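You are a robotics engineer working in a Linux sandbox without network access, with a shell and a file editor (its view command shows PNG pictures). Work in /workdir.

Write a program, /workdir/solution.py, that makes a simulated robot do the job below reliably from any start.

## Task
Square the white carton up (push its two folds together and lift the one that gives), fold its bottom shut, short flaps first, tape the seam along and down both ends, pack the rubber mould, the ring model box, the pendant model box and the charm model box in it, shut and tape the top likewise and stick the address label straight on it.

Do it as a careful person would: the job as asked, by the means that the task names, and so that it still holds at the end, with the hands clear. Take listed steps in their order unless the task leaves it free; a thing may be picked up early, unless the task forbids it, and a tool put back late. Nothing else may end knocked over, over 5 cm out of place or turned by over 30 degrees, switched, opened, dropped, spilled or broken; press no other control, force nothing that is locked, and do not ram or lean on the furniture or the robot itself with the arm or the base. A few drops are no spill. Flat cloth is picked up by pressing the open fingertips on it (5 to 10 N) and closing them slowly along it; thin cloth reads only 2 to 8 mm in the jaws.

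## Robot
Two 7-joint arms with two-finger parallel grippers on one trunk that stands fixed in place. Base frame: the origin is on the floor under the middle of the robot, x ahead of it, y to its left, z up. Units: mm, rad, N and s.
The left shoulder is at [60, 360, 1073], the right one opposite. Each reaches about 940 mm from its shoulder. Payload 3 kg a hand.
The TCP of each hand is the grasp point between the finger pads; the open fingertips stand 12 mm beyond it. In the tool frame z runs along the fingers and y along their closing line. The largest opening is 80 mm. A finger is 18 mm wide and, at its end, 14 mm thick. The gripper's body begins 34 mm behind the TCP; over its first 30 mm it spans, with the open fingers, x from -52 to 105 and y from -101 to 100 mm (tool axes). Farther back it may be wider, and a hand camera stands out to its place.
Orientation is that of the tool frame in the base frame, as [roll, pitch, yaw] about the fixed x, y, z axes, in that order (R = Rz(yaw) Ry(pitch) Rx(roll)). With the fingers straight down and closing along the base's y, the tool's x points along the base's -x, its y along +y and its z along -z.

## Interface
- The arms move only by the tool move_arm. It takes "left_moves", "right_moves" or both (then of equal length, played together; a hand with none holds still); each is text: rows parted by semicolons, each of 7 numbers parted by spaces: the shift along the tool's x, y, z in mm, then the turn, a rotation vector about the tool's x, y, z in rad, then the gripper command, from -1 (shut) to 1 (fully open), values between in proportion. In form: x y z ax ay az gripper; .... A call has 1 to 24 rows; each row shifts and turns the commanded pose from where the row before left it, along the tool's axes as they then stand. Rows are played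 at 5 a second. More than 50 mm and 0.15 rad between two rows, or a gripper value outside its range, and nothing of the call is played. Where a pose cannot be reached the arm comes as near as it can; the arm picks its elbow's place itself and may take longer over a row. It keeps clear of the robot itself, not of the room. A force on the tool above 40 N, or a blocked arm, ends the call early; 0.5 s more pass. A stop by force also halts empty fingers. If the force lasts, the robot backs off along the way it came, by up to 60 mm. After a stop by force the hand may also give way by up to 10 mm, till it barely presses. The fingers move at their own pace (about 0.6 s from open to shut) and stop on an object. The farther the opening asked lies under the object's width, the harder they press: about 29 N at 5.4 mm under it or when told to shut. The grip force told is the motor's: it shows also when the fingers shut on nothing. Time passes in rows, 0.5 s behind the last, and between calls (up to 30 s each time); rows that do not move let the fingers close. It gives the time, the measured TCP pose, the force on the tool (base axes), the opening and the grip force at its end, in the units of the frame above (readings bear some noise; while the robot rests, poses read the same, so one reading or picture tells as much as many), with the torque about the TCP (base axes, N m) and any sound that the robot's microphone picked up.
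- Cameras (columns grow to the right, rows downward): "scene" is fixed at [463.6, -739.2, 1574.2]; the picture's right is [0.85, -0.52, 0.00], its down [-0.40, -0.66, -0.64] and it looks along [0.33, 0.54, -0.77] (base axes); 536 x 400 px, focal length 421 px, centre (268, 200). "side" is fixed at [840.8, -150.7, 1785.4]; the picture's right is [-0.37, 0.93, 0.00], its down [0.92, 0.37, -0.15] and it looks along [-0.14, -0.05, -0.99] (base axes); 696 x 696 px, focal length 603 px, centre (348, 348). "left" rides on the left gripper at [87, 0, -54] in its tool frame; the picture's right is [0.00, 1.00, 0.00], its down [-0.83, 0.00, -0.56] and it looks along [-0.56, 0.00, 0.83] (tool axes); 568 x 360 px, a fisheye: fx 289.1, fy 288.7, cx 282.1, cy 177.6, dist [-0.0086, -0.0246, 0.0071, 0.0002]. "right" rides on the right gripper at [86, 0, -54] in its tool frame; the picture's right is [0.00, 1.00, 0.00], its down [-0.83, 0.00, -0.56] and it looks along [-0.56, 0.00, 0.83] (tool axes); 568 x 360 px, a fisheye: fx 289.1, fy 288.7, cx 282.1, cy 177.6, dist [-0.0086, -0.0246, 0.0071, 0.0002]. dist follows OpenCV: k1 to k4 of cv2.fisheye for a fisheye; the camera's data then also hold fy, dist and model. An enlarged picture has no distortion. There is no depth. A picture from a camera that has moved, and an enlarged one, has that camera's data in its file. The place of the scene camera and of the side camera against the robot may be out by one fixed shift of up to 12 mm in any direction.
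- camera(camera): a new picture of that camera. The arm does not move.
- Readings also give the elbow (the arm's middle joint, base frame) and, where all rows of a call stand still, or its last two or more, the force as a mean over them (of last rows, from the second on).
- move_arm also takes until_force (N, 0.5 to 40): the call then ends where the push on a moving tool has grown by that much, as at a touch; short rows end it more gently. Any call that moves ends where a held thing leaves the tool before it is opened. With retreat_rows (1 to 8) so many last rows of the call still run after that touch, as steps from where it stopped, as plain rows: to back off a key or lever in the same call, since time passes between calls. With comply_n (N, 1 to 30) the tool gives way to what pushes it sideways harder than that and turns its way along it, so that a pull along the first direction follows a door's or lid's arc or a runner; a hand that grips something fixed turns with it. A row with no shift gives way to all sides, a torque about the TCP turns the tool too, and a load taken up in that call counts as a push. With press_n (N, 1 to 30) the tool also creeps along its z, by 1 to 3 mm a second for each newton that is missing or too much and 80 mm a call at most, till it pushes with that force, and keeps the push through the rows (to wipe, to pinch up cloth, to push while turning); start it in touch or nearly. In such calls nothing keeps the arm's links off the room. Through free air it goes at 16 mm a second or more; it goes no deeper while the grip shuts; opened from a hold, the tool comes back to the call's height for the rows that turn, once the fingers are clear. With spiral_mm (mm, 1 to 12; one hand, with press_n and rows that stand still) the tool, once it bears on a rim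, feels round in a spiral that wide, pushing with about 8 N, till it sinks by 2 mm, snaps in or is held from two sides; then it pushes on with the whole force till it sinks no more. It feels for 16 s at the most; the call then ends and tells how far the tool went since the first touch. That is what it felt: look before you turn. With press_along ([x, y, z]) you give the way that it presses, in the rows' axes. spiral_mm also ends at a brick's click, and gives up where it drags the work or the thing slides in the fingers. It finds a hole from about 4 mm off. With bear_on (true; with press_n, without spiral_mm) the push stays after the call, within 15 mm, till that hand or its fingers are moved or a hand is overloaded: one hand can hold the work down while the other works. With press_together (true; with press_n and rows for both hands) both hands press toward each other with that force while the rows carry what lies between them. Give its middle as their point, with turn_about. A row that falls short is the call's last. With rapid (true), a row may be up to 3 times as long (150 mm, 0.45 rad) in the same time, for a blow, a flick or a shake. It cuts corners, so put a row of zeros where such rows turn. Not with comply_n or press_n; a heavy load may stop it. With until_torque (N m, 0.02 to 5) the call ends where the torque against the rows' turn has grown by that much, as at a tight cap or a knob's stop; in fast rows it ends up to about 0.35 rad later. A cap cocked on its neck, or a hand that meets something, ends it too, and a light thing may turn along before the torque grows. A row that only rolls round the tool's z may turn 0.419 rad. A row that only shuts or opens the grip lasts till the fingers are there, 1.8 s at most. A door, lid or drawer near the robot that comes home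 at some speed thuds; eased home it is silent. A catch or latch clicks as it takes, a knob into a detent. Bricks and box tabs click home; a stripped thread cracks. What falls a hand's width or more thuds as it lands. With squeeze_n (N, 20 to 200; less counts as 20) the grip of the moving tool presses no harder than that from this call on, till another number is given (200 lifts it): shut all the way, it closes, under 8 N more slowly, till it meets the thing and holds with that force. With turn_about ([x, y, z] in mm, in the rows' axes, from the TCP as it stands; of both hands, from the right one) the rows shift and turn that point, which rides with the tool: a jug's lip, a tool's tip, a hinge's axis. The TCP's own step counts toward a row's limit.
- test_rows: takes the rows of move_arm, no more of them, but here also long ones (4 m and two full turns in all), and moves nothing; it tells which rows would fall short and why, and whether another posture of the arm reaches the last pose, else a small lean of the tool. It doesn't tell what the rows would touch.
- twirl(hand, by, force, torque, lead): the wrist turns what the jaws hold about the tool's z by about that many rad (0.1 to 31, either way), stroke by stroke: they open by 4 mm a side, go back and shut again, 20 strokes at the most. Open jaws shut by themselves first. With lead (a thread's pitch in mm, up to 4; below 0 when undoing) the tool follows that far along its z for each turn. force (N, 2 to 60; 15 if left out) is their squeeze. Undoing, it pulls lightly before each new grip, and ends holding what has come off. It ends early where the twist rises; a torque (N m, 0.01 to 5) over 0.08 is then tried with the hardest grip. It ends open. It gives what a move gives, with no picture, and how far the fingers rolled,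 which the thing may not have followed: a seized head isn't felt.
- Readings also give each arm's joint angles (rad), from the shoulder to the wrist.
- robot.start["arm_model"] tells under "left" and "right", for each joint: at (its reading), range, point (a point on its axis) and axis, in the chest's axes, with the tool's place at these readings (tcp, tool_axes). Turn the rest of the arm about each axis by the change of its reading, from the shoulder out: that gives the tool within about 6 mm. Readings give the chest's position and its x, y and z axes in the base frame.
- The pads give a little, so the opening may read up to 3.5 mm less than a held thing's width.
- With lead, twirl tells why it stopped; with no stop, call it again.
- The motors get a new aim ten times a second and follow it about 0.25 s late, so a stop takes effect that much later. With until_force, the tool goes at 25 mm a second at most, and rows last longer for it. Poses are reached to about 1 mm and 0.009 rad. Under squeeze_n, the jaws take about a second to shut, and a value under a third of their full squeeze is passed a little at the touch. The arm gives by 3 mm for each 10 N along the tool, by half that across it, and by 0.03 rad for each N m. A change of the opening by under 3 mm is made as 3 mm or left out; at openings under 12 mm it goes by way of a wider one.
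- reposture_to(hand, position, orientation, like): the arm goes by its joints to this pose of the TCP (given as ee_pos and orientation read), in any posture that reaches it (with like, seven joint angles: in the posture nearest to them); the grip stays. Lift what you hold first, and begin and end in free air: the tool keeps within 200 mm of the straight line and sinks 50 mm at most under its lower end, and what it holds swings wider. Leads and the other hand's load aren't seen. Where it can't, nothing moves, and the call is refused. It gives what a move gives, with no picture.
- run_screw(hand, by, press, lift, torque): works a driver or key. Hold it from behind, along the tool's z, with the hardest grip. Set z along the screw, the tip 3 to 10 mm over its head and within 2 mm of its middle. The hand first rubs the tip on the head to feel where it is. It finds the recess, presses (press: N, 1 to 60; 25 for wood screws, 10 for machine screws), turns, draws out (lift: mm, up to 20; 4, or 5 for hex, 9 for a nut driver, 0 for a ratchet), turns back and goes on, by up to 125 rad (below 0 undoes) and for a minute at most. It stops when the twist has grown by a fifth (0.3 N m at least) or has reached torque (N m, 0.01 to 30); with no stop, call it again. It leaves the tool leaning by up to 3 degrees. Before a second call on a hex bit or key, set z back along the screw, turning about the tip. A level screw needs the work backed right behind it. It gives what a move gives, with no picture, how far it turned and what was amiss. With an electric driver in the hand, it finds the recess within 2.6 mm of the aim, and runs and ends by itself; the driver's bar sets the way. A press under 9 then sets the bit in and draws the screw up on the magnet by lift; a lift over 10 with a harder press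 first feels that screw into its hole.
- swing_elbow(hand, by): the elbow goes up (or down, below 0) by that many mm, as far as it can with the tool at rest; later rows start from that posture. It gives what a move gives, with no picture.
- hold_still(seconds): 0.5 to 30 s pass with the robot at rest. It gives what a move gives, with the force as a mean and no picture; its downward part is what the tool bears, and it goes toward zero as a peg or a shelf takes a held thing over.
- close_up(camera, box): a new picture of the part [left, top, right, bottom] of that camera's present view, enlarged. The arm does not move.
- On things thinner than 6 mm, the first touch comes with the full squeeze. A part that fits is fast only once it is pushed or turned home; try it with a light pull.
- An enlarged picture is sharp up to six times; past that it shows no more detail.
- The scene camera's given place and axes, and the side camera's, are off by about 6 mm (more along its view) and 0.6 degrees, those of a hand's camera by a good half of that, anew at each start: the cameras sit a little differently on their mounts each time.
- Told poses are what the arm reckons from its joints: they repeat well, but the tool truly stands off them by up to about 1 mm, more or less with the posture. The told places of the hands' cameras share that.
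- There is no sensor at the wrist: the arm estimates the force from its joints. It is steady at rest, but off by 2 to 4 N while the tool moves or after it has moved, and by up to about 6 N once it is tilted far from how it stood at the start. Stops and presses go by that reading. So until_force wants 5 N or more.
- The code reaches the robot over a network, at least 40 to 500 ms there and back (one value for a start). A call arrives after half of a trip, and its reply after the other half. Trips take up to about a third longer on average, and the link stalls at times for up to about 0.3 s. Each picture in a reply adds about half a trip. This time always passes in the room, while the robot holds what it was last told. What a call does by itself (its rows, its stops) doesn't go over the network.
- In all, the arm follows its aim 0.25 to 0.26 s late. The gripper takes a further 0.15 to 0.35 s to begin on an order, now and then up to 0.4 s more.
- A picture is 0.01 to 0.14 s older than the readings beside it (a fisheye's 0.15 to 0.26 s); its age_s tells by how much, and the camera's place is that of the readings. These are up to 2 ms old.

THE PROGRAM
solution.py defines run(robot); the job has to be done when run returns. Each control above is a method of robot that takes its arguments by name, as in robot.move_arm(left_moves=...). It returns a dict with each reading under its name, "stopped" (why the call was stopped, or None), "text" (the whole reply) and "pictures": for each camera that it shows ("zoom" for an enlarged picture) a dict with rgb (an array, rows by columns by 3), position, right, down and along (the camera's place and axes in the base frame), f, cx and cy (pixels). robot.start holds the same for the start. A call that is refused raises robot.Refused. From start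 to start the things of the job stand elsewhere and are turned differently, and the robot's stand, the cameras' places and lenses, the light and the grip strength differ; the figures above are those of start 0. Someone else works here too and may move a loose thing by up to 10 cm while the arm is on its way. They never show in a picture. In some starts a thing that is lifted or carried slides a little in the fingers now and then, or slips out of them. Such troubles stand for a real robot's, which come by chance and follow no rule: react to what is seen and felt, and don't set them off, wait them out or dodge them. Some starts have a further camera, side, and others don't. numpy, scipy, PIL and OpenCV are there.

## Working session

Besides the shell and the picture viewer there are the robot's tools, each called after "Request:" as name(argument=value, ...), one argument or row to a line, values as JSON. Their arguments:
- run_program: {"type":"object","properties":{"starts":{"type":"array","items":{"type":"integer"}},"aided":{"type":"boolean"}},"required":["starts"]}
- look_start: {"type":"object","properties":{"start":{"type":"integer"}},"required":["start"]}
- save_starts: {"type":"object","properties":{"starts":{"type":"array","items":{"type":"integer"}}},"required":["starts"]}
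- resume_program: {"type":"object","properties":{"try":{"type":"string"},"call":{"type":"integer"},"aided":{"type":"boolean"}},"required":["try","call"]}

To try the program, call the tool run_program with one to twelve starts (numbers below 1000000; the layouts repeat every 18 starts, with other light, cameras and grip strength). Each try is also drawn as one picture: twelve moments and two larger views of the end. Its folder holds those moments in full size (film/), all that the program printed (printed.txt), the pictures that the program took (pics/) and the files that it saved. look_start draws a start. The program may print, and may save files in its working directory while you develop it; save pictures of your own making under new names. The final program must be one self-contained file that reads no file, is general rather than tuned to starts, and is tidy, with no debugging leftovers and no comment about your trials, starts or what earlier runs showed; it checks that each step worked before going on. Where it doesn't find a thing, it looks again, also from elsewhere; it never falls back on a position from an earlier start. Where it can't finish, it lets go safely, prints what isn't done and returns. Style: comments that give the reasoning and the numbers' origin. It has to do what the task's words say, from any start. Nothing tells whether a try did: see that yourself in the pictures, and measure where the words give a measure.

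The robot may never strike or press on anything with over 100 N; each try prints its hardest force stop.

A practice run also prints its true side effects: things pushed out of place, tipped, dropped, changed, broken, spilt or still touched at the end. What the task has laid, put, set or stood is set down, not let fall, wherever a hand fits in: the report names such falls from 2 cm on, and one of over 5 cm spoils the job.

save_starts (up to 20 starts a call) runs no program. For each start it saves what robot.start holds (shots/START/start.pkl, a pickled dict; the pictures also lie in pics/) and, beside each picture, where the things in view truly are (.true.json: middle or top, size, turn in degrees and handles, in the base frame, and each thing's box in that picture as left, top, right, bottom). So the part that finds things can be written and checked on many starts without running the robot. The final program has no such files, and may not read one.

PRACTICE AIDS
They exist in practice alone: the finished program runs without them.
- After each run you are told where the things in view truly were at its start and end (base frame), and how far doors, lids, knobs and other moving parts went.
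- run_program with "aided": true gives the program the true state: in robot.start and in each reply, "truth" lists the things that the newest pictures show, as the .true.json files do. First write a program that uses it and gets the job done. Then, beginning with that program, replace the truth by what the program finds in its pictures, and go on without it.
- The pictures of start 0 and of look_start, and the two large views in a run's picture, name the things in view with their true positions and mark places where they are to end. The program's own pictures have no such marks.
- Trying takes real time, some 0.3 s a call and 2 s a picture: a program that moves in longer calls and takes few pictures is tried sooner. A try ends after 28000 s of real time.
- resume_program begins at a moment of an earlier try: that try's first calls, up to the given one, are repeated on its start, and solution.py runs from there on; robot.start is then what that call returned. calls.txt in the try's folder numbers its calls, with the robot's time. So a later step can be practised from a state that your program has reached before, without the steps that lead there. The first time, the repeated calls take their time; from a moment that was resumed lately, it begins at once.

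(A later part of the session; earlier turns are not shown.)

View /workdir/tmp/side0.png

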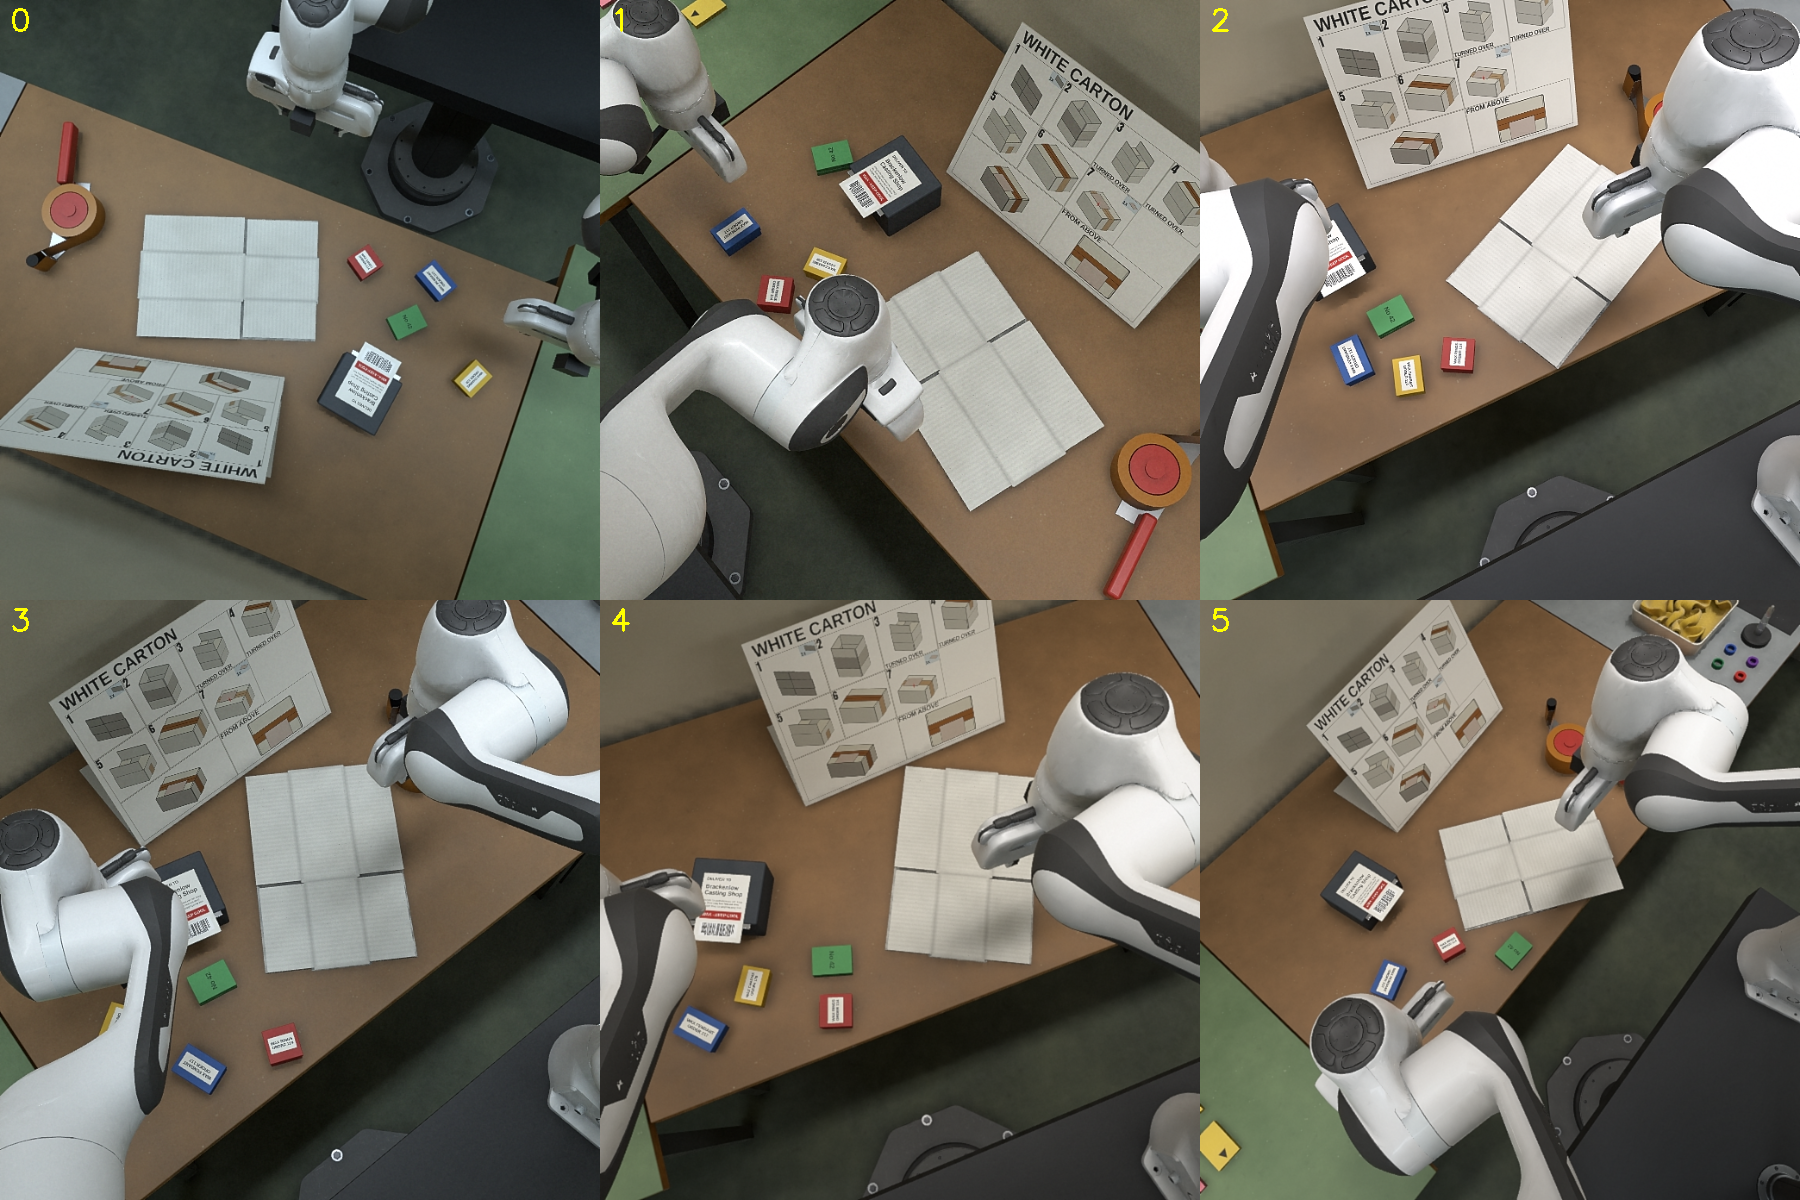

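View /workdir/tmp/side1.png

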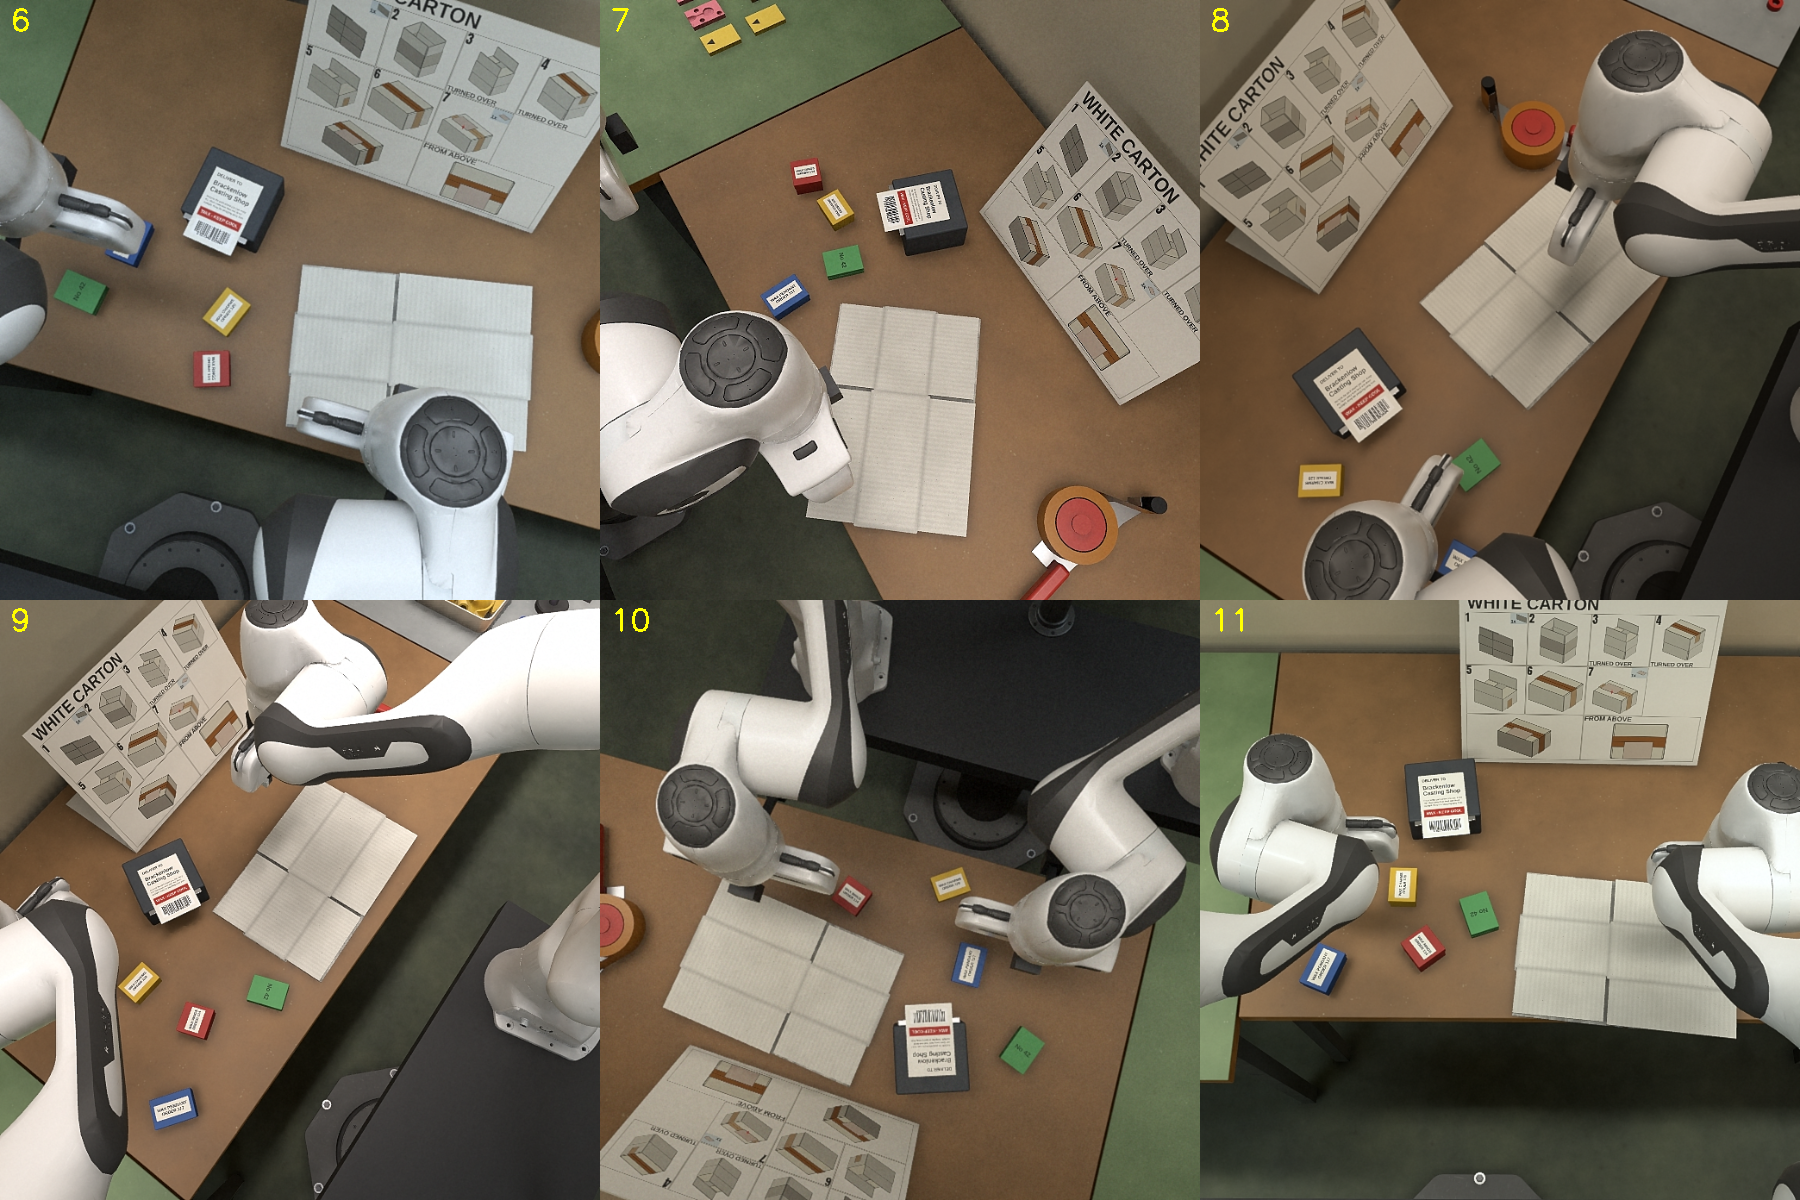

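View /workdir/tmp/side2.png

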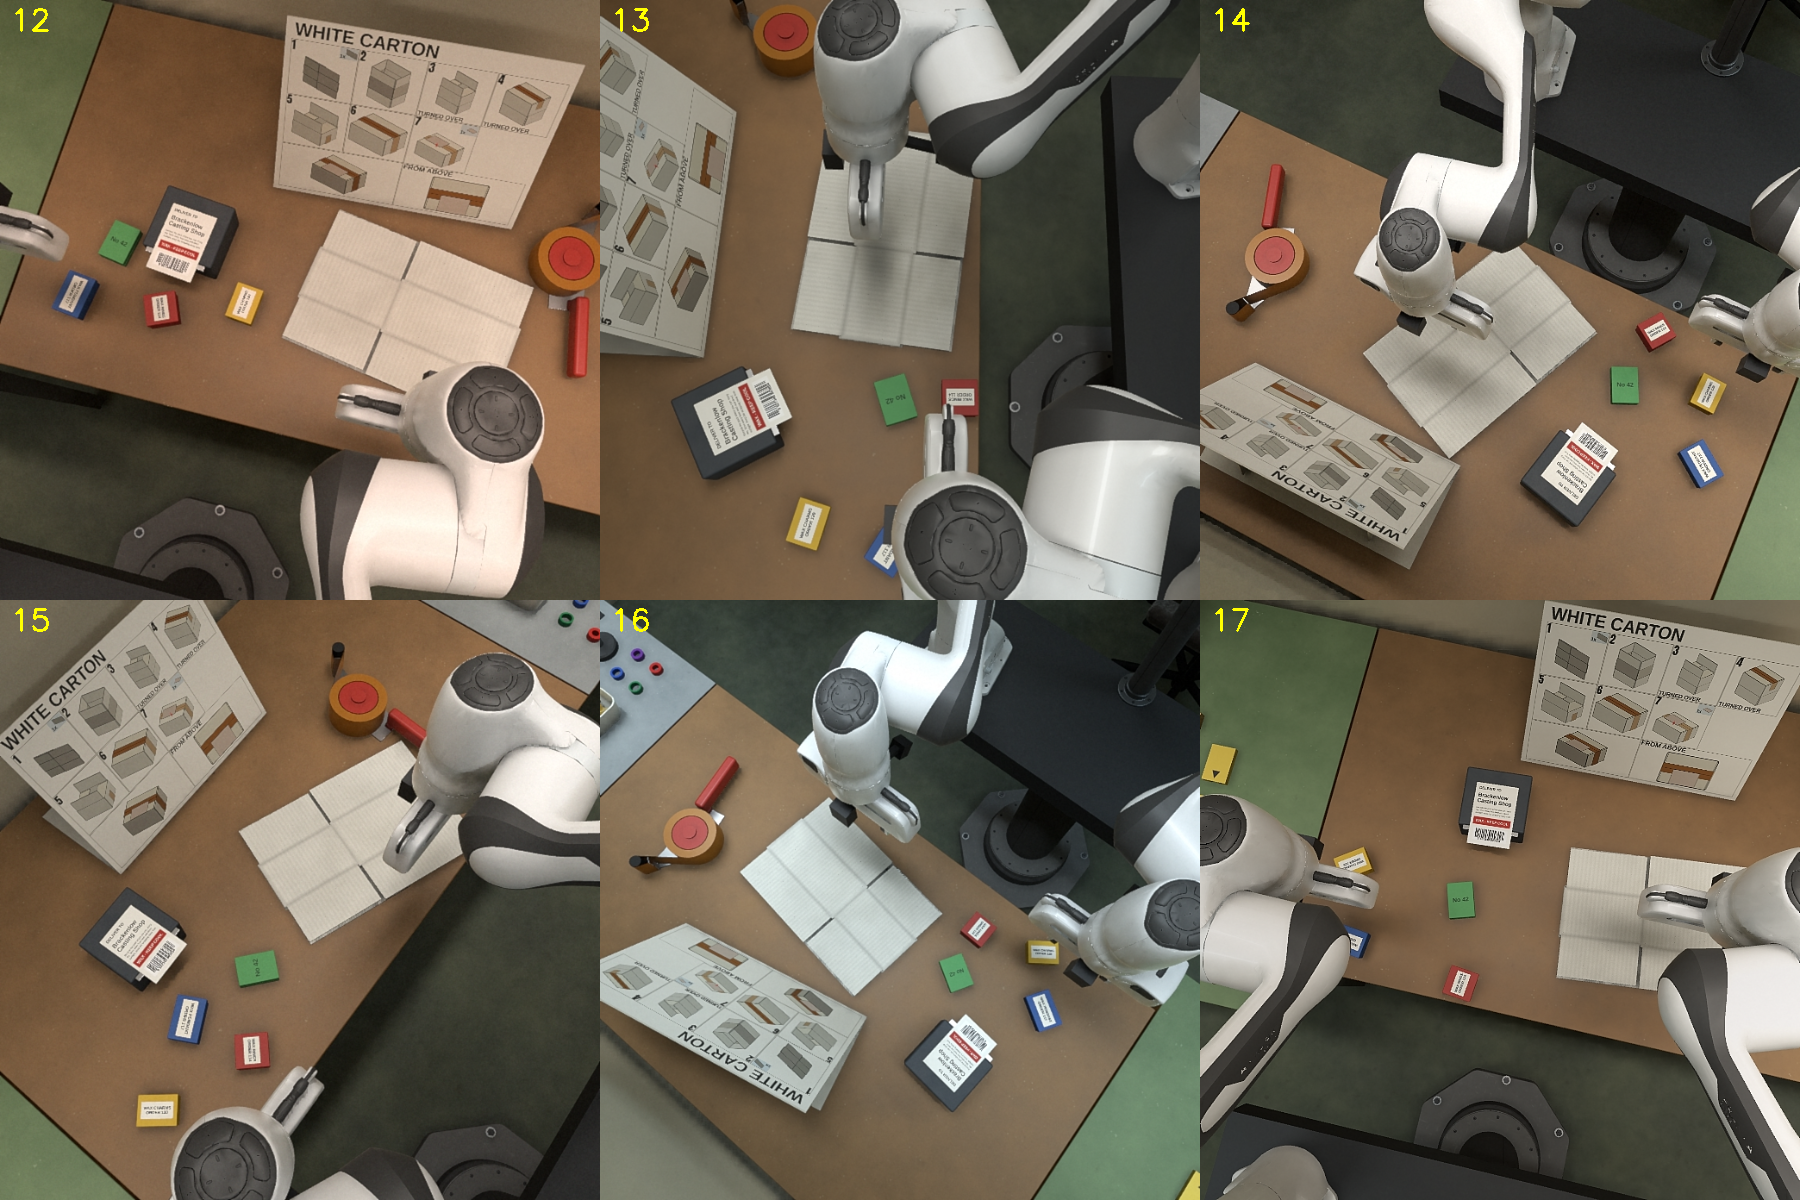

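```bash
cd /workdir; mkdir -p dev; cat > dev/base0.py <<'EOF'
import numpy as np, cv2, time, json
from scipy.spatial.transform import Rotation as Rot
def rpy(o): return Rot.from_euler('xyz',o).as_matrix()
def unit(v):
    v=np.asarray(v,float); return v/np.linalg.norm(v)
def frame(z,y):
    z=unit(z); y=np.asarray(y,float); y=unit(y-z*(y@z)); return np.column_stack([np.cross(y,z),y,z])
def save(name,p): cv2.imwrite(name+'.png',p['rgb'][:,:,::-1])
class B:
    def __init__(s,robot):
        s.r=robot; s.last=robot.start; s.g={'left':1,'right':1}
    def pose(s,h): return np.array(s.last[h+'_ee_pos'],float),rpy(s.last[h+'_orientation'])
    def go(s,h,p,R=None,g=None,step=40,**kw):
        p0,R0=s.pose(h)
        if R is None: R=R0
        if g is not None: s.g[h]=g
        p=np.asarray(p,float)
        rv=Rot.from_matrix(R0.T@R).as_rotvec()
        n=max(1,int(np.ceil(max(np.linalg.norm(p-p0)/step,np.linalg.norm(rv)/0.14))))
        rows=[]
        for i in range(n):
            Ri=R0@Rot.from_rotvec(rv*i/n).as_matrix()
            rows.append(' '.join('%.4f'%x for x in [*(Ri.T@(p-p0)/n),*(rv/n),s.g[h]]))
        for i in range(0,n,24):
            s.last=s.r.move_arm(**{h+'_moves':';'.join(rows[i:i+24])},**kw)
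            if s.last['stopped']: print('STOP',s.last['stopped']); break
        return s.last
EOF
cat > dev/e1.py <<'EOF'
def run(robot):
    b=B(robot)
    r=robot.close_up(camera='side',box=[0,130,190,320]); save('gun_top',r['pictures']['zoom']); print(r['text']); print({k:v for k,v in r['pictures']['zoom'].items() if k!='rgb'},r['pictures']['zoom']['rgb'].shape)
    r=b.go('right',[700,-400,960],frame([0.6,0,-0.8],[0,1,0])); print(r['text']); print(r.keys(), r['pictures'].keys())
    r=robot.close_up(camera='right',box=[100,40,470,330]); save('leaflet',r['pictures']['zoom']); print(r['text']); print({k:v for k,v in r['pictures']['zoom'].items() if k!='rgb'},r['pictures']['zoom']['rgb'].shape)
    print(r.get('truth'))
    r=b.go('right',[700,-700,950],frame([0,0,-1],[0,1,0])); print(r['text'])
    r=robot.close_up(camera='right',box=[100,40,470,330]); save('gun1',r['pictures']['zoom'])
    print(r.get('truth'))
    r=b.go('right',[740,-600,860],frame([0,-0.3,-1],[1,0.3,0])); print(r['text'])
    r=robot.close_up(camera='right',box=[60,0,510,360]); save('gun2',r['pictures']['zoom'])
    r=b.go('left',[700,-10,860],frame([0.5,0,-1],[0,1,0])); print(r['text'])
    r=robot.close_up(camera='left',box=[100,40,470,330]); save('feeder',r['pictures']['zoom'])
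    r=robot.camera(camera='scene')
    print(robot.test_rows(right_moves='500 0 0 0 0 0 1; 0 0 0 0 1.5 0 1'))
    print(dir(robot))
EOF
cat dev/base0.py dev/e1.py > solution.py
```

```text
(no output)
```

Request:
run_program(
  starts=[0],
  aided=true,
)

```text
start 0: the program ran to its end; ended at 11 s after 11 calls; force stops 0; side effects: none; picture: runs/002_start0/film.png
truly, at the start (base frame, mm): white carton middle [691.0, -287.0, 742.0], turned -70.0 degrees; rubber mould middle [670.0, 6.0, 750.0], turned 47.0 degrees; white carton inside top [652.0, -302.0, 818.0], turned -70.0 degrees; ring model box middle [591.0, -114.0, 758.0], turned 56.0 degrees; pendant model box middle [572.0, 30.0, 755.0], turned -119.0 degrees; charm model box middle [727.0, 161.0, 755.0], turned -25.0 degrees; address label middle [805.0, -32.0, 815.0], turned -98.0 degrees; white carton left bottom flap middle [604.0, -287.0, 748.0], turned to 0.0 degrees (shut 90.0, open 0.0); white carton front bottom flap middle [610.0, -317.0, 742.0], turned to 0.0 degrees (shut 90.0, open 0.0); white carton left wall middle [681.0, -259.0, 748.0], turned to 2.0 degrees (shut 90.0, open 0.0); white carton back bottom flap middle [662.0, -458.0, 751.0], turned to 0.0 degrees (shut 90.0, open 0.0); label feeder middle [831.0, -36.0, 777.0], turned -98.0 degrees; white carton left top flap middle [758.0, -230.0, 748.0], turned to 0.0 degrees (shut 90.0, open 0.0); white carton back wall middle [743.0, -428.0, 751.0], turned to 178.0 degrees (shut 90.0, open 0.0); white carton front top flap middle [772.0, -257.0, 742.0], turned to 0.0 degrees (shut 90.0, open 0.0); covering rubber slab middle [725.0, 500.0, 745.0], turned -90.0 degrees
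truly, at the end (base frame, mm): white carton middle [691.0, -287.0, 742.0], turned -70.0 degrees; rubber mould middle [670.0, 6.0, 750.0], turned 47.0 degrees; white carton inside top [652.0, -302.0, 818.0], turned -70.0 degrees; ring model box middle [591.0, -114.0, 758.0], turned 56.0 degrees; pendant model box middle [572.0, 30.0, 755.0], turned -119.0 degrees; charm model box middle [727.0, 161.0, 755.0], turned -25.0 degrees; address label middle [805.0, -32.0, 815.0], turned -98.0 degrees; red tape gun middle [685.0, -714.0, 769.0], turned 19.0 degrees; label feeder middle [831.0, -36.0, 777.0], turned -98.0 degrees; white carton back bottom flap middle [662.0, -458.0, 751.0], turned to 0.0 degrees (shut 90.0, open 0.0); white carton back wall middle [743.0, -428.0, 751.0], turned to 178.0 degrees (shut 90.0, open 0.0); white carton back top flap middle [824.0, -398.0, 751.0], turned to 0.0 degrees (shut 90.0, open 0.0); white carton left top flap middle [758.0, -230.0, 748.0], turned to 0.0 degrees (shut 90.0, open 0.0); white carton left wall middle [681.0, -259.0, 748.0], turned to 2.0 degrees (shut 90.0, open 0.0); white carton front top flap middle [772.0, -257.0, 742.0], turned to 0.0 degrees (shut 90.0, open 0.0); white carton left bottom flap middle [604.0, -287.0, 748.0], turned to 0.0 degrees (shut 90.0, open 0.0)
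truly, parts that move: white carton left bottom flap turns from 90 (shut) to 0 (open) degrees: 0 at the start, 0 to 0 on the way, 0 at the end; white carton front bottom flap turns from 90 (shut) to 0 (open) degrees: 0 at the start, 0 to 0 on the way, 0 at the end; white carton left wall turns from 90 (shut) to 0 (open) degrees: 2 at the start, 2 to 2 on the way, 2 at the end; white carton back bottom flap turns from 90 (shut) to 0 (open) degrees: 0 at the start, 0 to 0 on the way, 0 at the end; white carton left top flap turns from 90 (shut) to 0 (open) degrees: 0 at the start, 0 to 0 on the way, 0 at the end; white carton back wall turns from 90 (shut) to 0 (open) degrees: 178 at the start, 178 to 178 on the way, 178 at the end; white carton front top flap turns from 90 (shut) to 0 (open) degrees: 0 at the start, 0 to 0 on the way, 0 at the end; white carton back top flap turns from 90 (shut) to 0 (open) degrees: 0 at the start, 0 to 0 on the way, 0 at the end
, {'name': 'address label', 'centre': [805.0, -32.0, 815.0], 'size': [76.0, 114.0, 0.0], 'yaw': -98.0, 'tilt': 0, 'foot_top_z': [814.0, 816.0]}, {'name': 'red tape gun', 'centre': [685.0, -714.0, 769.0], 'size': [307.0, 125.0, 58.0], 'yaw': 19.0, 'tilt': 0, 'foot_top_z': [740.0, 798.0], 'handles': [[603.0, -762.0, 769.0]]}, {'name': 'label feeder', 'centre': [831.0, -36.0, 777.0], 'size': [120.0, 118.0, 75.0], 'yaw': -98.0, 'tilt': 0, 'foot_top_z': [740.0, 815.0]}, {'name': 'white carton back bottom flap', 'centre': [662.0, -458.0, 751.0], 'handles': [[646.0, -500.0, 751.0]], 'moves': 'turns', 'axis': [0.35, -0.94, 0.0], 'pivot': [698.0, -444.0, 751.0], 'now': 0.0, 'shut_open': [90.0, 0.0]}, {'name': 'white carton back wall', 'centre': [743.0, -428.0, 751.0], 'moves': 'turns', 'axis': [-0.94, -0.35, 0.0], 'pivot':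 [780.0, -526.0, 749.0], 'now': 178.0, 'shut_open': [90.0, 0.0]}, {'name': 'white carton back top flap', 'centre': [824.0, -398.0, 751.0], 'handles': [[852.0, -387.0, 751.0]], 'moves': 'turns', 'axis': [-0.35, 0.94, 0.0], 'pivot': [788.0, -411.0, 751.0], 'now': 0.0, 'shut_open': [90.0, 0.0]}, {'name': 'white carton left top flap', 'centre': [758.0, -230.0, 748.0], 'handles': [[786.0, -220.0, 748.0]], 'moves': 'turns', 'axis': [-0.35, 0.94, -0.03], 'pivot': [722.0, -244.0, 748.0], 'now': 0.0, 'shut_open': [90.0, 0.0]}, {'name': 'white carton left wall', 'centre': [681.0, -259.0, 748.0], 'moves': 'turns', 'axis': [-0.94, -0.35, 0.0], 'pivot': [707.0, -329.0, 749.0], 'now': 2.0, 'shut_open': [90.0, 0.0]}, {'name': 'white carton front top flap', 'centre': [772.0, -257.0, 742.0], 'handles': [[800.0, -247.0, 742.0]], 'moves': 'turns', 'axis': [0.35, -0.94, 0.0], 'pivot': [736.0, -270.0, 742.0], 'now': 0.0, 'shut_open': [90.0, 0.0]}, {'name': 'white carton left bottom flap', 'centre': [604.0, -287.0, 748.0], 'handles': [[584.0, -320.0, 749.0]], 'moves': 'turns', 'axis': [0.35, -0.94, 0.03], 'pivot': [639.0, -274.0, 748.0], 'now': 0.0, 'shut_open': [90.0, 0.0]}], 'pictures': {}}
['Refused', '__class__', '__copy__', '__deepcopy__', '__delattr__', '__dict__', '__dir__', '__doc__', '__eq__', '__firstlineno__', '__format__', '__ge__', '__getattr__', '__getattribute__', '__getstate__', '__gt__', '__hash__', '__init__', '__init_subclass__', '__le__', '__lt__', '__module__', '__ne__', '__new__', '__reduce__', '__reduce_ex__', '__repr__', '__setattr__', '__sizeof__', '__static_attributes__', '__str__', '__subclasshook__', '__weakref__', '_answer', '_n', 'start']
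```

```bash
cd /workdir; ls -R runs | head -60; cut -c1-400 runs/002_start0/printed.txt | grep -v "^chest\|elbow" | head -70; tail -2 runs/002_start0/printed.txt | cut -c1-900; cut -c1-200 runs/002_start0/calls.txt
```

```text
runs:
002_start0

runs/002_start0:
calls.txt
feeder.png
film
film.png
gun1.png
gun2.png
gun_top.png
leaflet.png
pics
printed.txt
solution.py

runs/002_start0/film:
00_0s.png
01_0s.png
02_5s.png
03_5s.png
04_5s.png
05_11s.png
06_11s.png
07_11s.png
08_11s.png
09_11s.png
10_11s.png
11_11s.png

runs/002_start0/pics:
000_left.json
000_left.png
000_right.json
000_right.png
000_scene.json
000_scene.png
000_side.json
000_side.png
001_zoom.json
001_zoom.png
003_zoom.json
003_zoom.png
006_zoom.json
006_zoom.png
008_zoom.json
008_zoom.png
011_zoom.json
011_zoom.png
012_scene.json
012_scene.png
3.66 times; it has an f, cx and cy of its own
{'position': array([ 840.8, -150.7, 1785.4]), 'right': array([-0.3703,  0.9289,  0.    ]), 'down': array([ 0.9189,  0.3663, -0.1466]), 'along': array([-0.1362, -0.0543, -0.9892]), 'f': 2209.2, 'cx': 1274.8, 'cy': 798.6, 'age_s': 0.093} (696, 696, 3)
time: 2.3
left_ee_pos: [653.5, 188.3, 1001.8]
left_orientation: [3.141, 0.0, -3.14]
left_force: [0.9, -1.1, -1.0]
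left_moment: [0.18, 0.21, -0.06]
left_opening: 80.0
left_finger_force: 0.1
left_joint angles: [0.202, 0.276, 0.086, 1.888, -0.028, 0.977, 0.3]
right_ee_pos: [699.5, -400.6, 959.4]
right_orientation: [-3.14, 0.642, -3.14]
right_force: [0.7, 3.2, 0.0]
right_moment: [-0.16, 0.2, -0.2]
right_opening: 80.0
right_finger_force: 0.1
right_joint angles: [-0.187, 0.295, 0.155, 2.276, 0.206, -0.068, -0.264]
right joints allow a turn about the tool's z of: [3.142, -4.538]
1.13 times; it has an f, cx and cy of its own
{'position': array([ 597.3, -399.5,  949.9]), 'right': array([-6.0e-04,  1.0e+00, -1.5e-03]), 'down': array([0.3246, 0.0016, 0.9459]), 'along': array([ 9.459e-01,  1.000e-04, -3.246e-01]), 'f': 327.9, 'cx': 277.3, 'cy': 269.4, 'age_s': 0.225} (568, 568, 3)
[{'name': 'white carton', 'centre': [691.0, -287.0, 742.0], 'size': [210.0, 96.0, 4.0], 'yaw': -70.0, 'tilt': 0, 'foot_top_z': [740.0, 743.0]}, {'name': 'rubber mould', 'centre': [670.0, 6.0, 750.0], 'size': [48.0, 66.0, 21.0], 'yaw': 47.0, 'tilt': 0, 'foot_top_z': [740.0, 761.0]}, {'name': 'white carton inside', 'top': [652.0, -302.0, 818.0], 'size': [198.0, 138.0], 'yaw': -70.0}, {'name': 'ring 
time: 5.3
left_ee_pos: [653.2, 188.4, 1001.9]
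left_orientation: [3.141, 0.0, -3.141]
left_force: [1.4, -0.6, -0.6]
left_moment: [0.12, 0.08, -0.13]
left_opening: 80.0
left_finger_force: 0.1
left_joint angles: [0.202, 0.276, 0.086, 1.888, -0.028, 0.979, 0.3]
right_ee_pos: [701.0, -699.0, 950.1]
right_orientation: [3.142, 0.002, -3.138]
right_force: [0.3, 0.7, 0.6]
right_moment: [-0.06, 0.04, 0.01]
right_opening: 80.0
right_finger_force: 0.1
right_joint angles: [-0.478, 0.668, -0.01, 1.405, 0.009, 1.066, -0.494]
right joints allow a turn about the tool's z of: [2.793, -3.491]
[{'name': 'white carton', 'centre': [691.0, -287.0, 742.0], 'size': [210.0, 96.0, 4.0], 'yaw': -70.0, 'tilt': 0, 'foot_top_z': [740.0, 743.0]}, {'name': 'rubber mould', 'centre': [670.0, 6.0, 750.0], 'size': [48.0, 66.0, 21.0], 'yaw': 47.0, 'tilt': 0, 'foot_top_z': [740.0, 761.0]}, {'name': 'white carton inside', 'top': [652.0, -302.0, 818.0], 'size': [198.0, 138.0], 'yaw': -70.0}, {'name': 'ring 
time: 8.7
left_ee_pos: [653.4, 188.1, 1001.8]
left_orientation: [3.141, 0.0, -3.141]
left_force: [-0.2, 0.1, -0.5]
left_moment: [0.02, -0.01, -0.05]
left_opening: 80.0
left_finger_force: 0.1
left_joint angles: [0.202, 0.276, 0.086, 1.888, -0.028, 0.979, 0.302]
right_ee_pos: [739.8, -600.8, 860.1]
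right_orientation: [-3.058, 0.276, 1.861]
right_force: [0.1, 1.6, -0.1]
right_moment: [-0.14, 0.06, 0.2]
right_opening: 80.0
right_finger_force: 0.0
right_joint angles: [0.014, 0.787, -0.377, 1.553, -0.024, 0.768, 1.061]
right joints allow a turn about the tool's z of: [1.396, -5.061]
time: 10.8
left_ee_pos: [699.5, -10.2, 860.3]
left_orientation: [3.138, 0.459, 3.142]
left_force: [-0.1, -0.5, -1.3]
left_moment: [0.02, 0.02, -0.04]
left_opening: 80.0
left_finger_force: 0.1
left_joint angles: [0.644, 0.719, -0.133, 1.707, -0.45, 0.361, 0.956]
right_ee_pos: [739.8, -601.0, 860.3]
right_orientation: [-3.058, 0.278, 1.859]
right_force: [1.3, 0.4, -0.2]
right_moment: [0.08, 0.23, 0.02]
right_opening: 80.0
right_finger_force: 0.0
right_joint angles: [0.014, 0.787, -0.377, 1.553, -0.024, 0.768, 1.061]
left joints allow a turn about the tool's z of: [4.887, -1.92]
{'stopped': None, 'text': 'right hand would fall short: row 1, 2 (row 1: the arm would meet the other arm; short by 86.0 mm and 0.0 rad; another posture of the arm reaches the last pose)', 'right hand would fall short': 'row 1, 2 (row 1: the arm would meet the other arm; short by 86.0 mm and 0.0 rad; another posture of the arm reaches the last pose)', 'truth': [{'name': 'white carton', 'centre': [691.0, -287.0, 742.0], 'size': [210.0, 96.0, 4.0], 'yaw': -70.0, 'tilt': 0, 'foot_top_z': [740.0, 743.0]}, {'name': 'rubber mould', 'centre': [670.0, 6.0, 750.0], 'size': [48.0, 66.0, 21.0], 'yaw': 47.0, 'tilt': 0, 'foot_top_z': [740.0, 761.0]}, {'name': 'white carton inside', 'top': [652.0, -302.0, 818.0], 'size': [198.0, 138.0], 'yaw': -70.0}, {'name': 'ring model box', 'centre': [591.0, -114.0, 758.0], 'size': [52.0, 52.0, 36.0], 'yaw': 56.0, 'tilt': 0, 'foot_top_z': [740.0, 776.0]}, {'name':
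['Refused', '__class__', '__copy__', '__deepcopy__', '__delattr__', '__dict__', '__dir__', '__doc__', '__eq__', '__firstlineno__', '__format__', '__ge__', '__getattr__', '__getattribute__', '__getstate__', '__gt__', '__hash__', '__init__', '__init_subclass__', '__le__', '__lt__', '__module__', '__ne__', '__new__', '__reduce__', '__reduce_ex__', '__repr__', '__setattr__', '__sizeof__', '__static_attributes__', '__str__', '__subclasshook__', '__weakref__', '_answer', '_n', 'start']
1 0.1 s close_up
2 2.3 s move_arm
3 2.3 s close_up
4 5.3 s move_arm
5 5.4 s close_up
6 8.7 s move_arm
7 8.8 s close_up
8 10.8 s move_arm
9 10.9 s close_up
10 11.0 s camera
11 11.1 s test_rows
```

```bash
cd /workdir; cat > dev/mont.py <<'EOF'
import sys,cv2,numpy as np,os
def mont(files,out,cols=3,w=None):
    ims=[cv2.imread(f) for f in files]
    if w: ims=[cv2.resize(i,(w,int(i.shape[0]*w/i.shape[1])),interpolation=cv2.INTER_AREA) for i in ims]
    H=max(i.shape[0] for i in ims);W=max(i.shape[1] for i in ims)
    rows=(len(ims)+cols-1)//cols
    M=np.zeros((rows*H,cols*W,3),np.uint8)
    for k,(i,f) in enumerate(zip(ims,files)):
        i=i.copy(); cv2.putText(i,os.path.basename(f)[:-4],(4,14),0,0.5,(0,255,255),1)
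        M[k//cols*H:k//cols*H+i.shape[0],k%cols*W:k%cols*W+i.shape[1]]=i
    cv2.imwrite(out,M)
if __name__=='__main__':
    mont(sys.argv[3:],'tmp/m.png',int(sys.argv[1]),int(sys.argv[2]) or None)
EOF
python3 dev/mont.py 3 568 runs/002_start0/{leaflet,gun_top,gun1,gun2,feeder}.png runs/002_start0/film/11_11s.png
```

```text
(no output)
```

View /workdir/tmp/m.png

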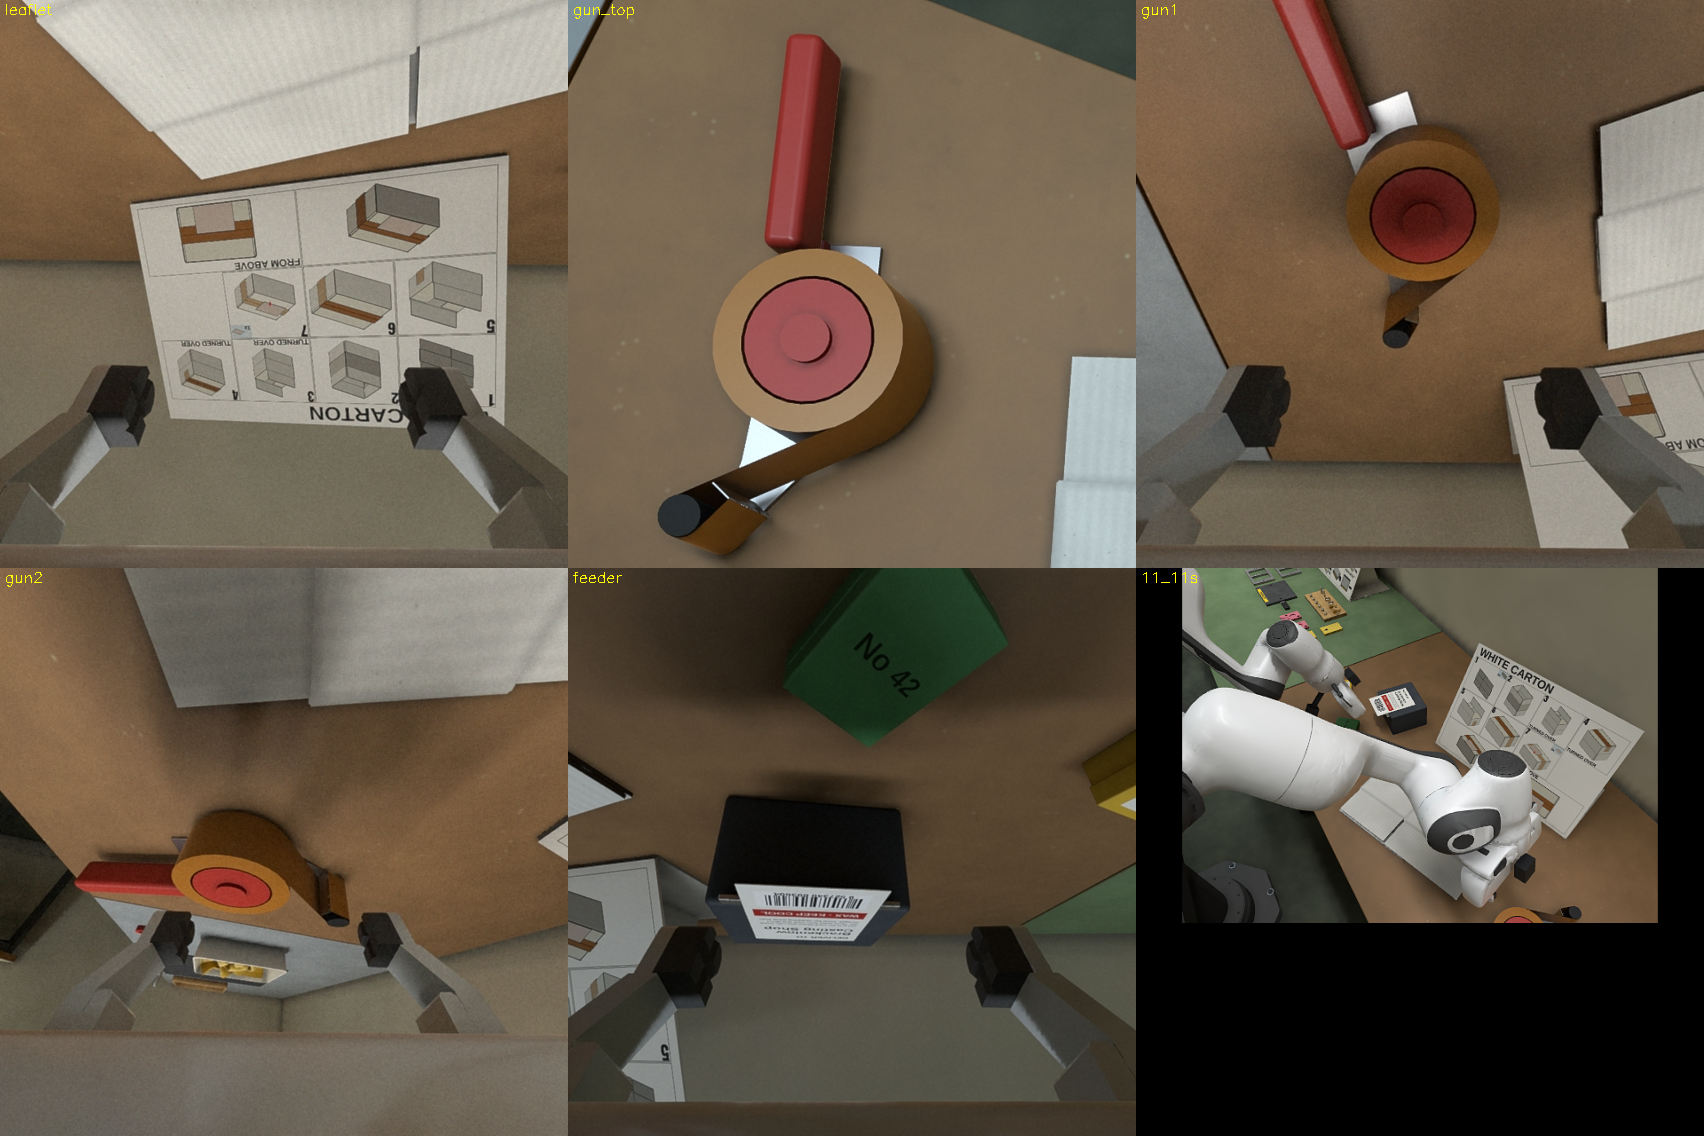

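```bash
cd /workdir; cat >> dev/base0.py <<'EOF'
    def cam(s,c):
        p=dict(s.r.start['pictures'][c])
        if c in('left','right'):
            p0=np.array(s.r.start[c+'_ee_pos']);R0=rpy(s.r.start[c+'_orientation'])
            p1,R1=s.pose(c);M=R1@R0.T
            p['position']=p1+M@(p['position']-p0)
            for k in('right','down','along'): p[k]=M@p[k]
        return p
    def zoom(s,c,P,rad,name):
        p=s.cam(c); uv=proj(p,[P])[0]; r=rad/np.linalg.norm(np.array(P)-p['position'])*p['f']
        H,W=p['rgb'].shape[:2]
        box=[int(max(0,uv[0]-r)),int(max(0,uv[1]-r)),int(min(W,uv[0]+r)),int(min(H,uv[1]+r))]
        z=s.r.close_up(camera=c,box=box)['pictures']['zoom']
        im=z['rgb'][:,:,::-1]
        if c in('left','right'): im=im[::-1,::-1]
        cv2.imwrite(name+'.png',im)
        import pickle; pickle.dump(z,open(name+'.pkl','wb'))
        return z
def proj(c,P):
    d=np.asarray(P,float)-c['position']; x,y,z=d@c['right'],d@c['down'],d@c['along']
    if c.get('model')=='fisheye':
        r=np.hypot(x,y)+1e-9; t=np.arctan2(r,z); k=c['dist']; td=t*(1+k[0]*t**2+k[1]*t**4+k[2]*t**6+k[3]*t**8)
        return np.stack([c['cx']+c['f']*td*x/r,c['cy']+c['fy']*td*y/r],-1)
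    return np.stack([c['cx']+c['f']*x/z,c['cy']+c.get('fy',c['f'])*y/z],-1)
def campose(pos,target,right):
    al=unit(np.array(target,float)-pos); r=np.array(right,float); r=unit(r-al*(r@al)); dn=np.cross(al,r)
    R=np.column_stack([r,dn,al])@np.array([[0,1,0],[-0.828,0,-0.561],[-0.561,0,0.828]])
    R=Rot.from_matrix(R).as_matrix()
    return np.array(pos)-R@[86.5,0,-54],R
EOF
cat > dev/e1.py <<'EOF'
def run(robot):
    b=B(robot)
    b.go('left',[500,400,1000])
    b.go('right',*campose([760,-385,1010],[1000,-385,870],[0,1,0]))
    b.zoom('right',[1000,-385,870],200,'leaf0')
    b.zoom('right',[980,-480,820],100,'leaf1')
    b.zoom('right',[1000,-280,880],110,'leaf2')
    b.go('right',[700,-600,1000],frame([0,0,-1],[0,1,0]))
    N=np.array([835,-690,769.])
    b.go('right',*campose(N+[0,0,230],N,[0,1,0]))
    b.zoom('right',N,50,'nose_top')
    b.go('right',*campose(N+[-140,-20,330],N+[-140,-20,0],[0,1,0]))
    b.zoom('right',N+[-140,-20,0],180,'gun_top')
    b.go('right',*campose(N+[-30,170,150],N,[-1,0,0]))
    b.zoom('right',N,50,'nose_l')
    b.go('right',[700,-600,1000],frame([0,0,-1],[0,1,0]))
    b.go('right',*campose(N+[-30,170,150],N,[1,0,0]))
    b.zoom('right',N,50,'nose_l2')
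    b.go('right',[700,-700,1000],frame([0,0,-1],[0,1,0]))
    b.go('right',*campose(N+[0,-140,150],N,[-1,0,0]))
    b.zoom('right',N,50,'nose_r')
    b.go('right',*campose(N+[90,-30,190],N,[-0.4,-1,0]))
    b.zoom('right',N,50,'nose_f')
EOF
cat dev/base0.py dev/e1.py > solution.py
```

```text
(no output)
```

Request:
run_program(
  starts=[0],
)

```text
start 0: the program ran to its end; ended at 25 s after 20 calls; force stops 0; side effects: none; picture: runs/003_start0/film.png
truly, at the start (base frame, mm): white carton middle [691.0, -287.0, 742.0], turned -70.0 degrees; rubber mould middle [670.0, 6.0, 750.0], turned 47.0 degrees; white carton inside top [652.0, -302.0, 818.0], turned -70.0 degrees; ring model box middle [591.0, -114.0, 758.0], turned 56.0 degrees; pendant model box middle [572.0, 30.0, 755.0], turned -119.0 degrees; charm model box middle [727.0, 161.0, 755.0], turned -25.0 degrees; address label middle [805.0, -32.0, 815.0], turned -98.0 degrees; white carton left bottom flap middle [604.0, -287.0, 748.0], turned to 0.0 degrees (shut 90.0, open 0.0); white carton front bottom flap middle [610.0, -317.0, 742.0], turned to 0.0 degrees (shut 90.0, open 0.0); white carton left wall middle [681.0, -259.0, 748.0], turned to 2.0 degrees (shut 90.0, open 0.0); white carton back bottom flap middle [662.0, -458.0, 751.0], turned to 0.0 degrees (shut 90.0, open 0.0); label feeder middle [831.0, -36.0, 777.0], turned -98.0 degrees; white carton left top flap middle [758.0, -230.0, 748.0], turned to 0.0 degrees (shut 90.0, open 0.0); white carton back wall middle [743.0, -428.0, 751.0], turned to 178.0 degrees (shut 90.0, open 0.0); white carton front top flap middle [772.0, -257.0, 742.0], turned to 0.0 degrees (shut 90.0, open 0.0); covering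 rubber slab middle [725.0, 500.0, 745.0], turned -90.0 degrees
truly, at the end (base frame, mm): white carton middle [691.0, -287.0, 742.0], turned -70.0 degrees; rubber mould middle [670.0, 6.0, 750.0], turned 47.0 degrees; white carton inside top [652.0, -302.0, 818.0], turned -70.0 degrees; ring model box middle [591.0, -114.0, 758.0], turned 56.0 degrees; pendant model box middle [572.0, 30.0, 755.0], turned -119.0 degrees; charm model box middle [727.0, 161.0, 755.0], turned -25.0 degrees; address label middle [805.0, -32.0, 815.0], turned -98.0 degrees; red tape gun middle [685.0, -714.0, 769.0], turned 19.0 degrees; white carton right bottom flap middle [676.0, -485.0, 744.0], turned to -0.0 degrees (shut 90.0, open 0.0); white carton right wall middle [754.0, -456.0, 744.0], turned to 2.0 degrees (shut 90.0, open 0.0); white carton back bottom flap middle [662.0, -458.0, 751.0], turned to 0.0 degrees (shut 90.0, open 0.0); white carton back wall middle [743.0, -428.0, 751.0], turned to 178.0 degrees (shut 90.0, open 0.0); white carton right top flap middle [831.0, -427.0, 744.0], turned to -0.0 degrees (shut 90.0, open 0.0); covering rubber slab middle [725.0, 500.0, 745.0], turned -90.0 degrees; white carton back top flap middle [824.0, -398.0, 751.0], turned to 0.0 degrees (shut 90.0, open 0.0); pocketed rubber slab middle [725.0, 580.0, 745.0], turned -90.0 degrees
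truly, parts that move: white carton left bottom flap turns from 90 (shut) to 0 (open) degrees: 0 at the start, 0 to 0 on the way, 0 at the end; white carton front bottom flap turns from 90 (shut) to 0 (open) degrees: 0 at the start, 0 to 0 on the way, 0 at the end; white carton left wall turns from 90 (shut) to 0 (open) degrees: 2 at the start, 2 to 2 on the way, 2 at the end; white carton back bottom flap turns from 90 (shut) to 0 (open) degrees: 0 at the start, 0 to 0 on the way, 0 at the end; white carton left top flap turns from 90 (shut) to 0 (open) degrees: 0 at the start, 0 to 0 on the way, 0 at the end; white carton back wall turns from 90 (shut) to 0 (open) degrees: 178 at the start, 178 to 178 on the way, 178 at the end; white carton front top flap turns from 90 (shut) to 0 (open) degrees: 0 at the start, 0 to 0 on the way, 0 at the end; white carton back top flap turns from 90 (shut) to 0 (open) degrees: 0 at the start, 0 to 0 on the way, 0 at the end
```

```bash
cd /workdir; cat runs/003_start0/printed.txt; python3 dev/mont.py 3 568 runs/003_start0/{leaf0,leaf1,leaf2,nose_top,gun_top,nose_l,nose_l2,nose_r,nose_f}.png
```

```text
(no output)
```

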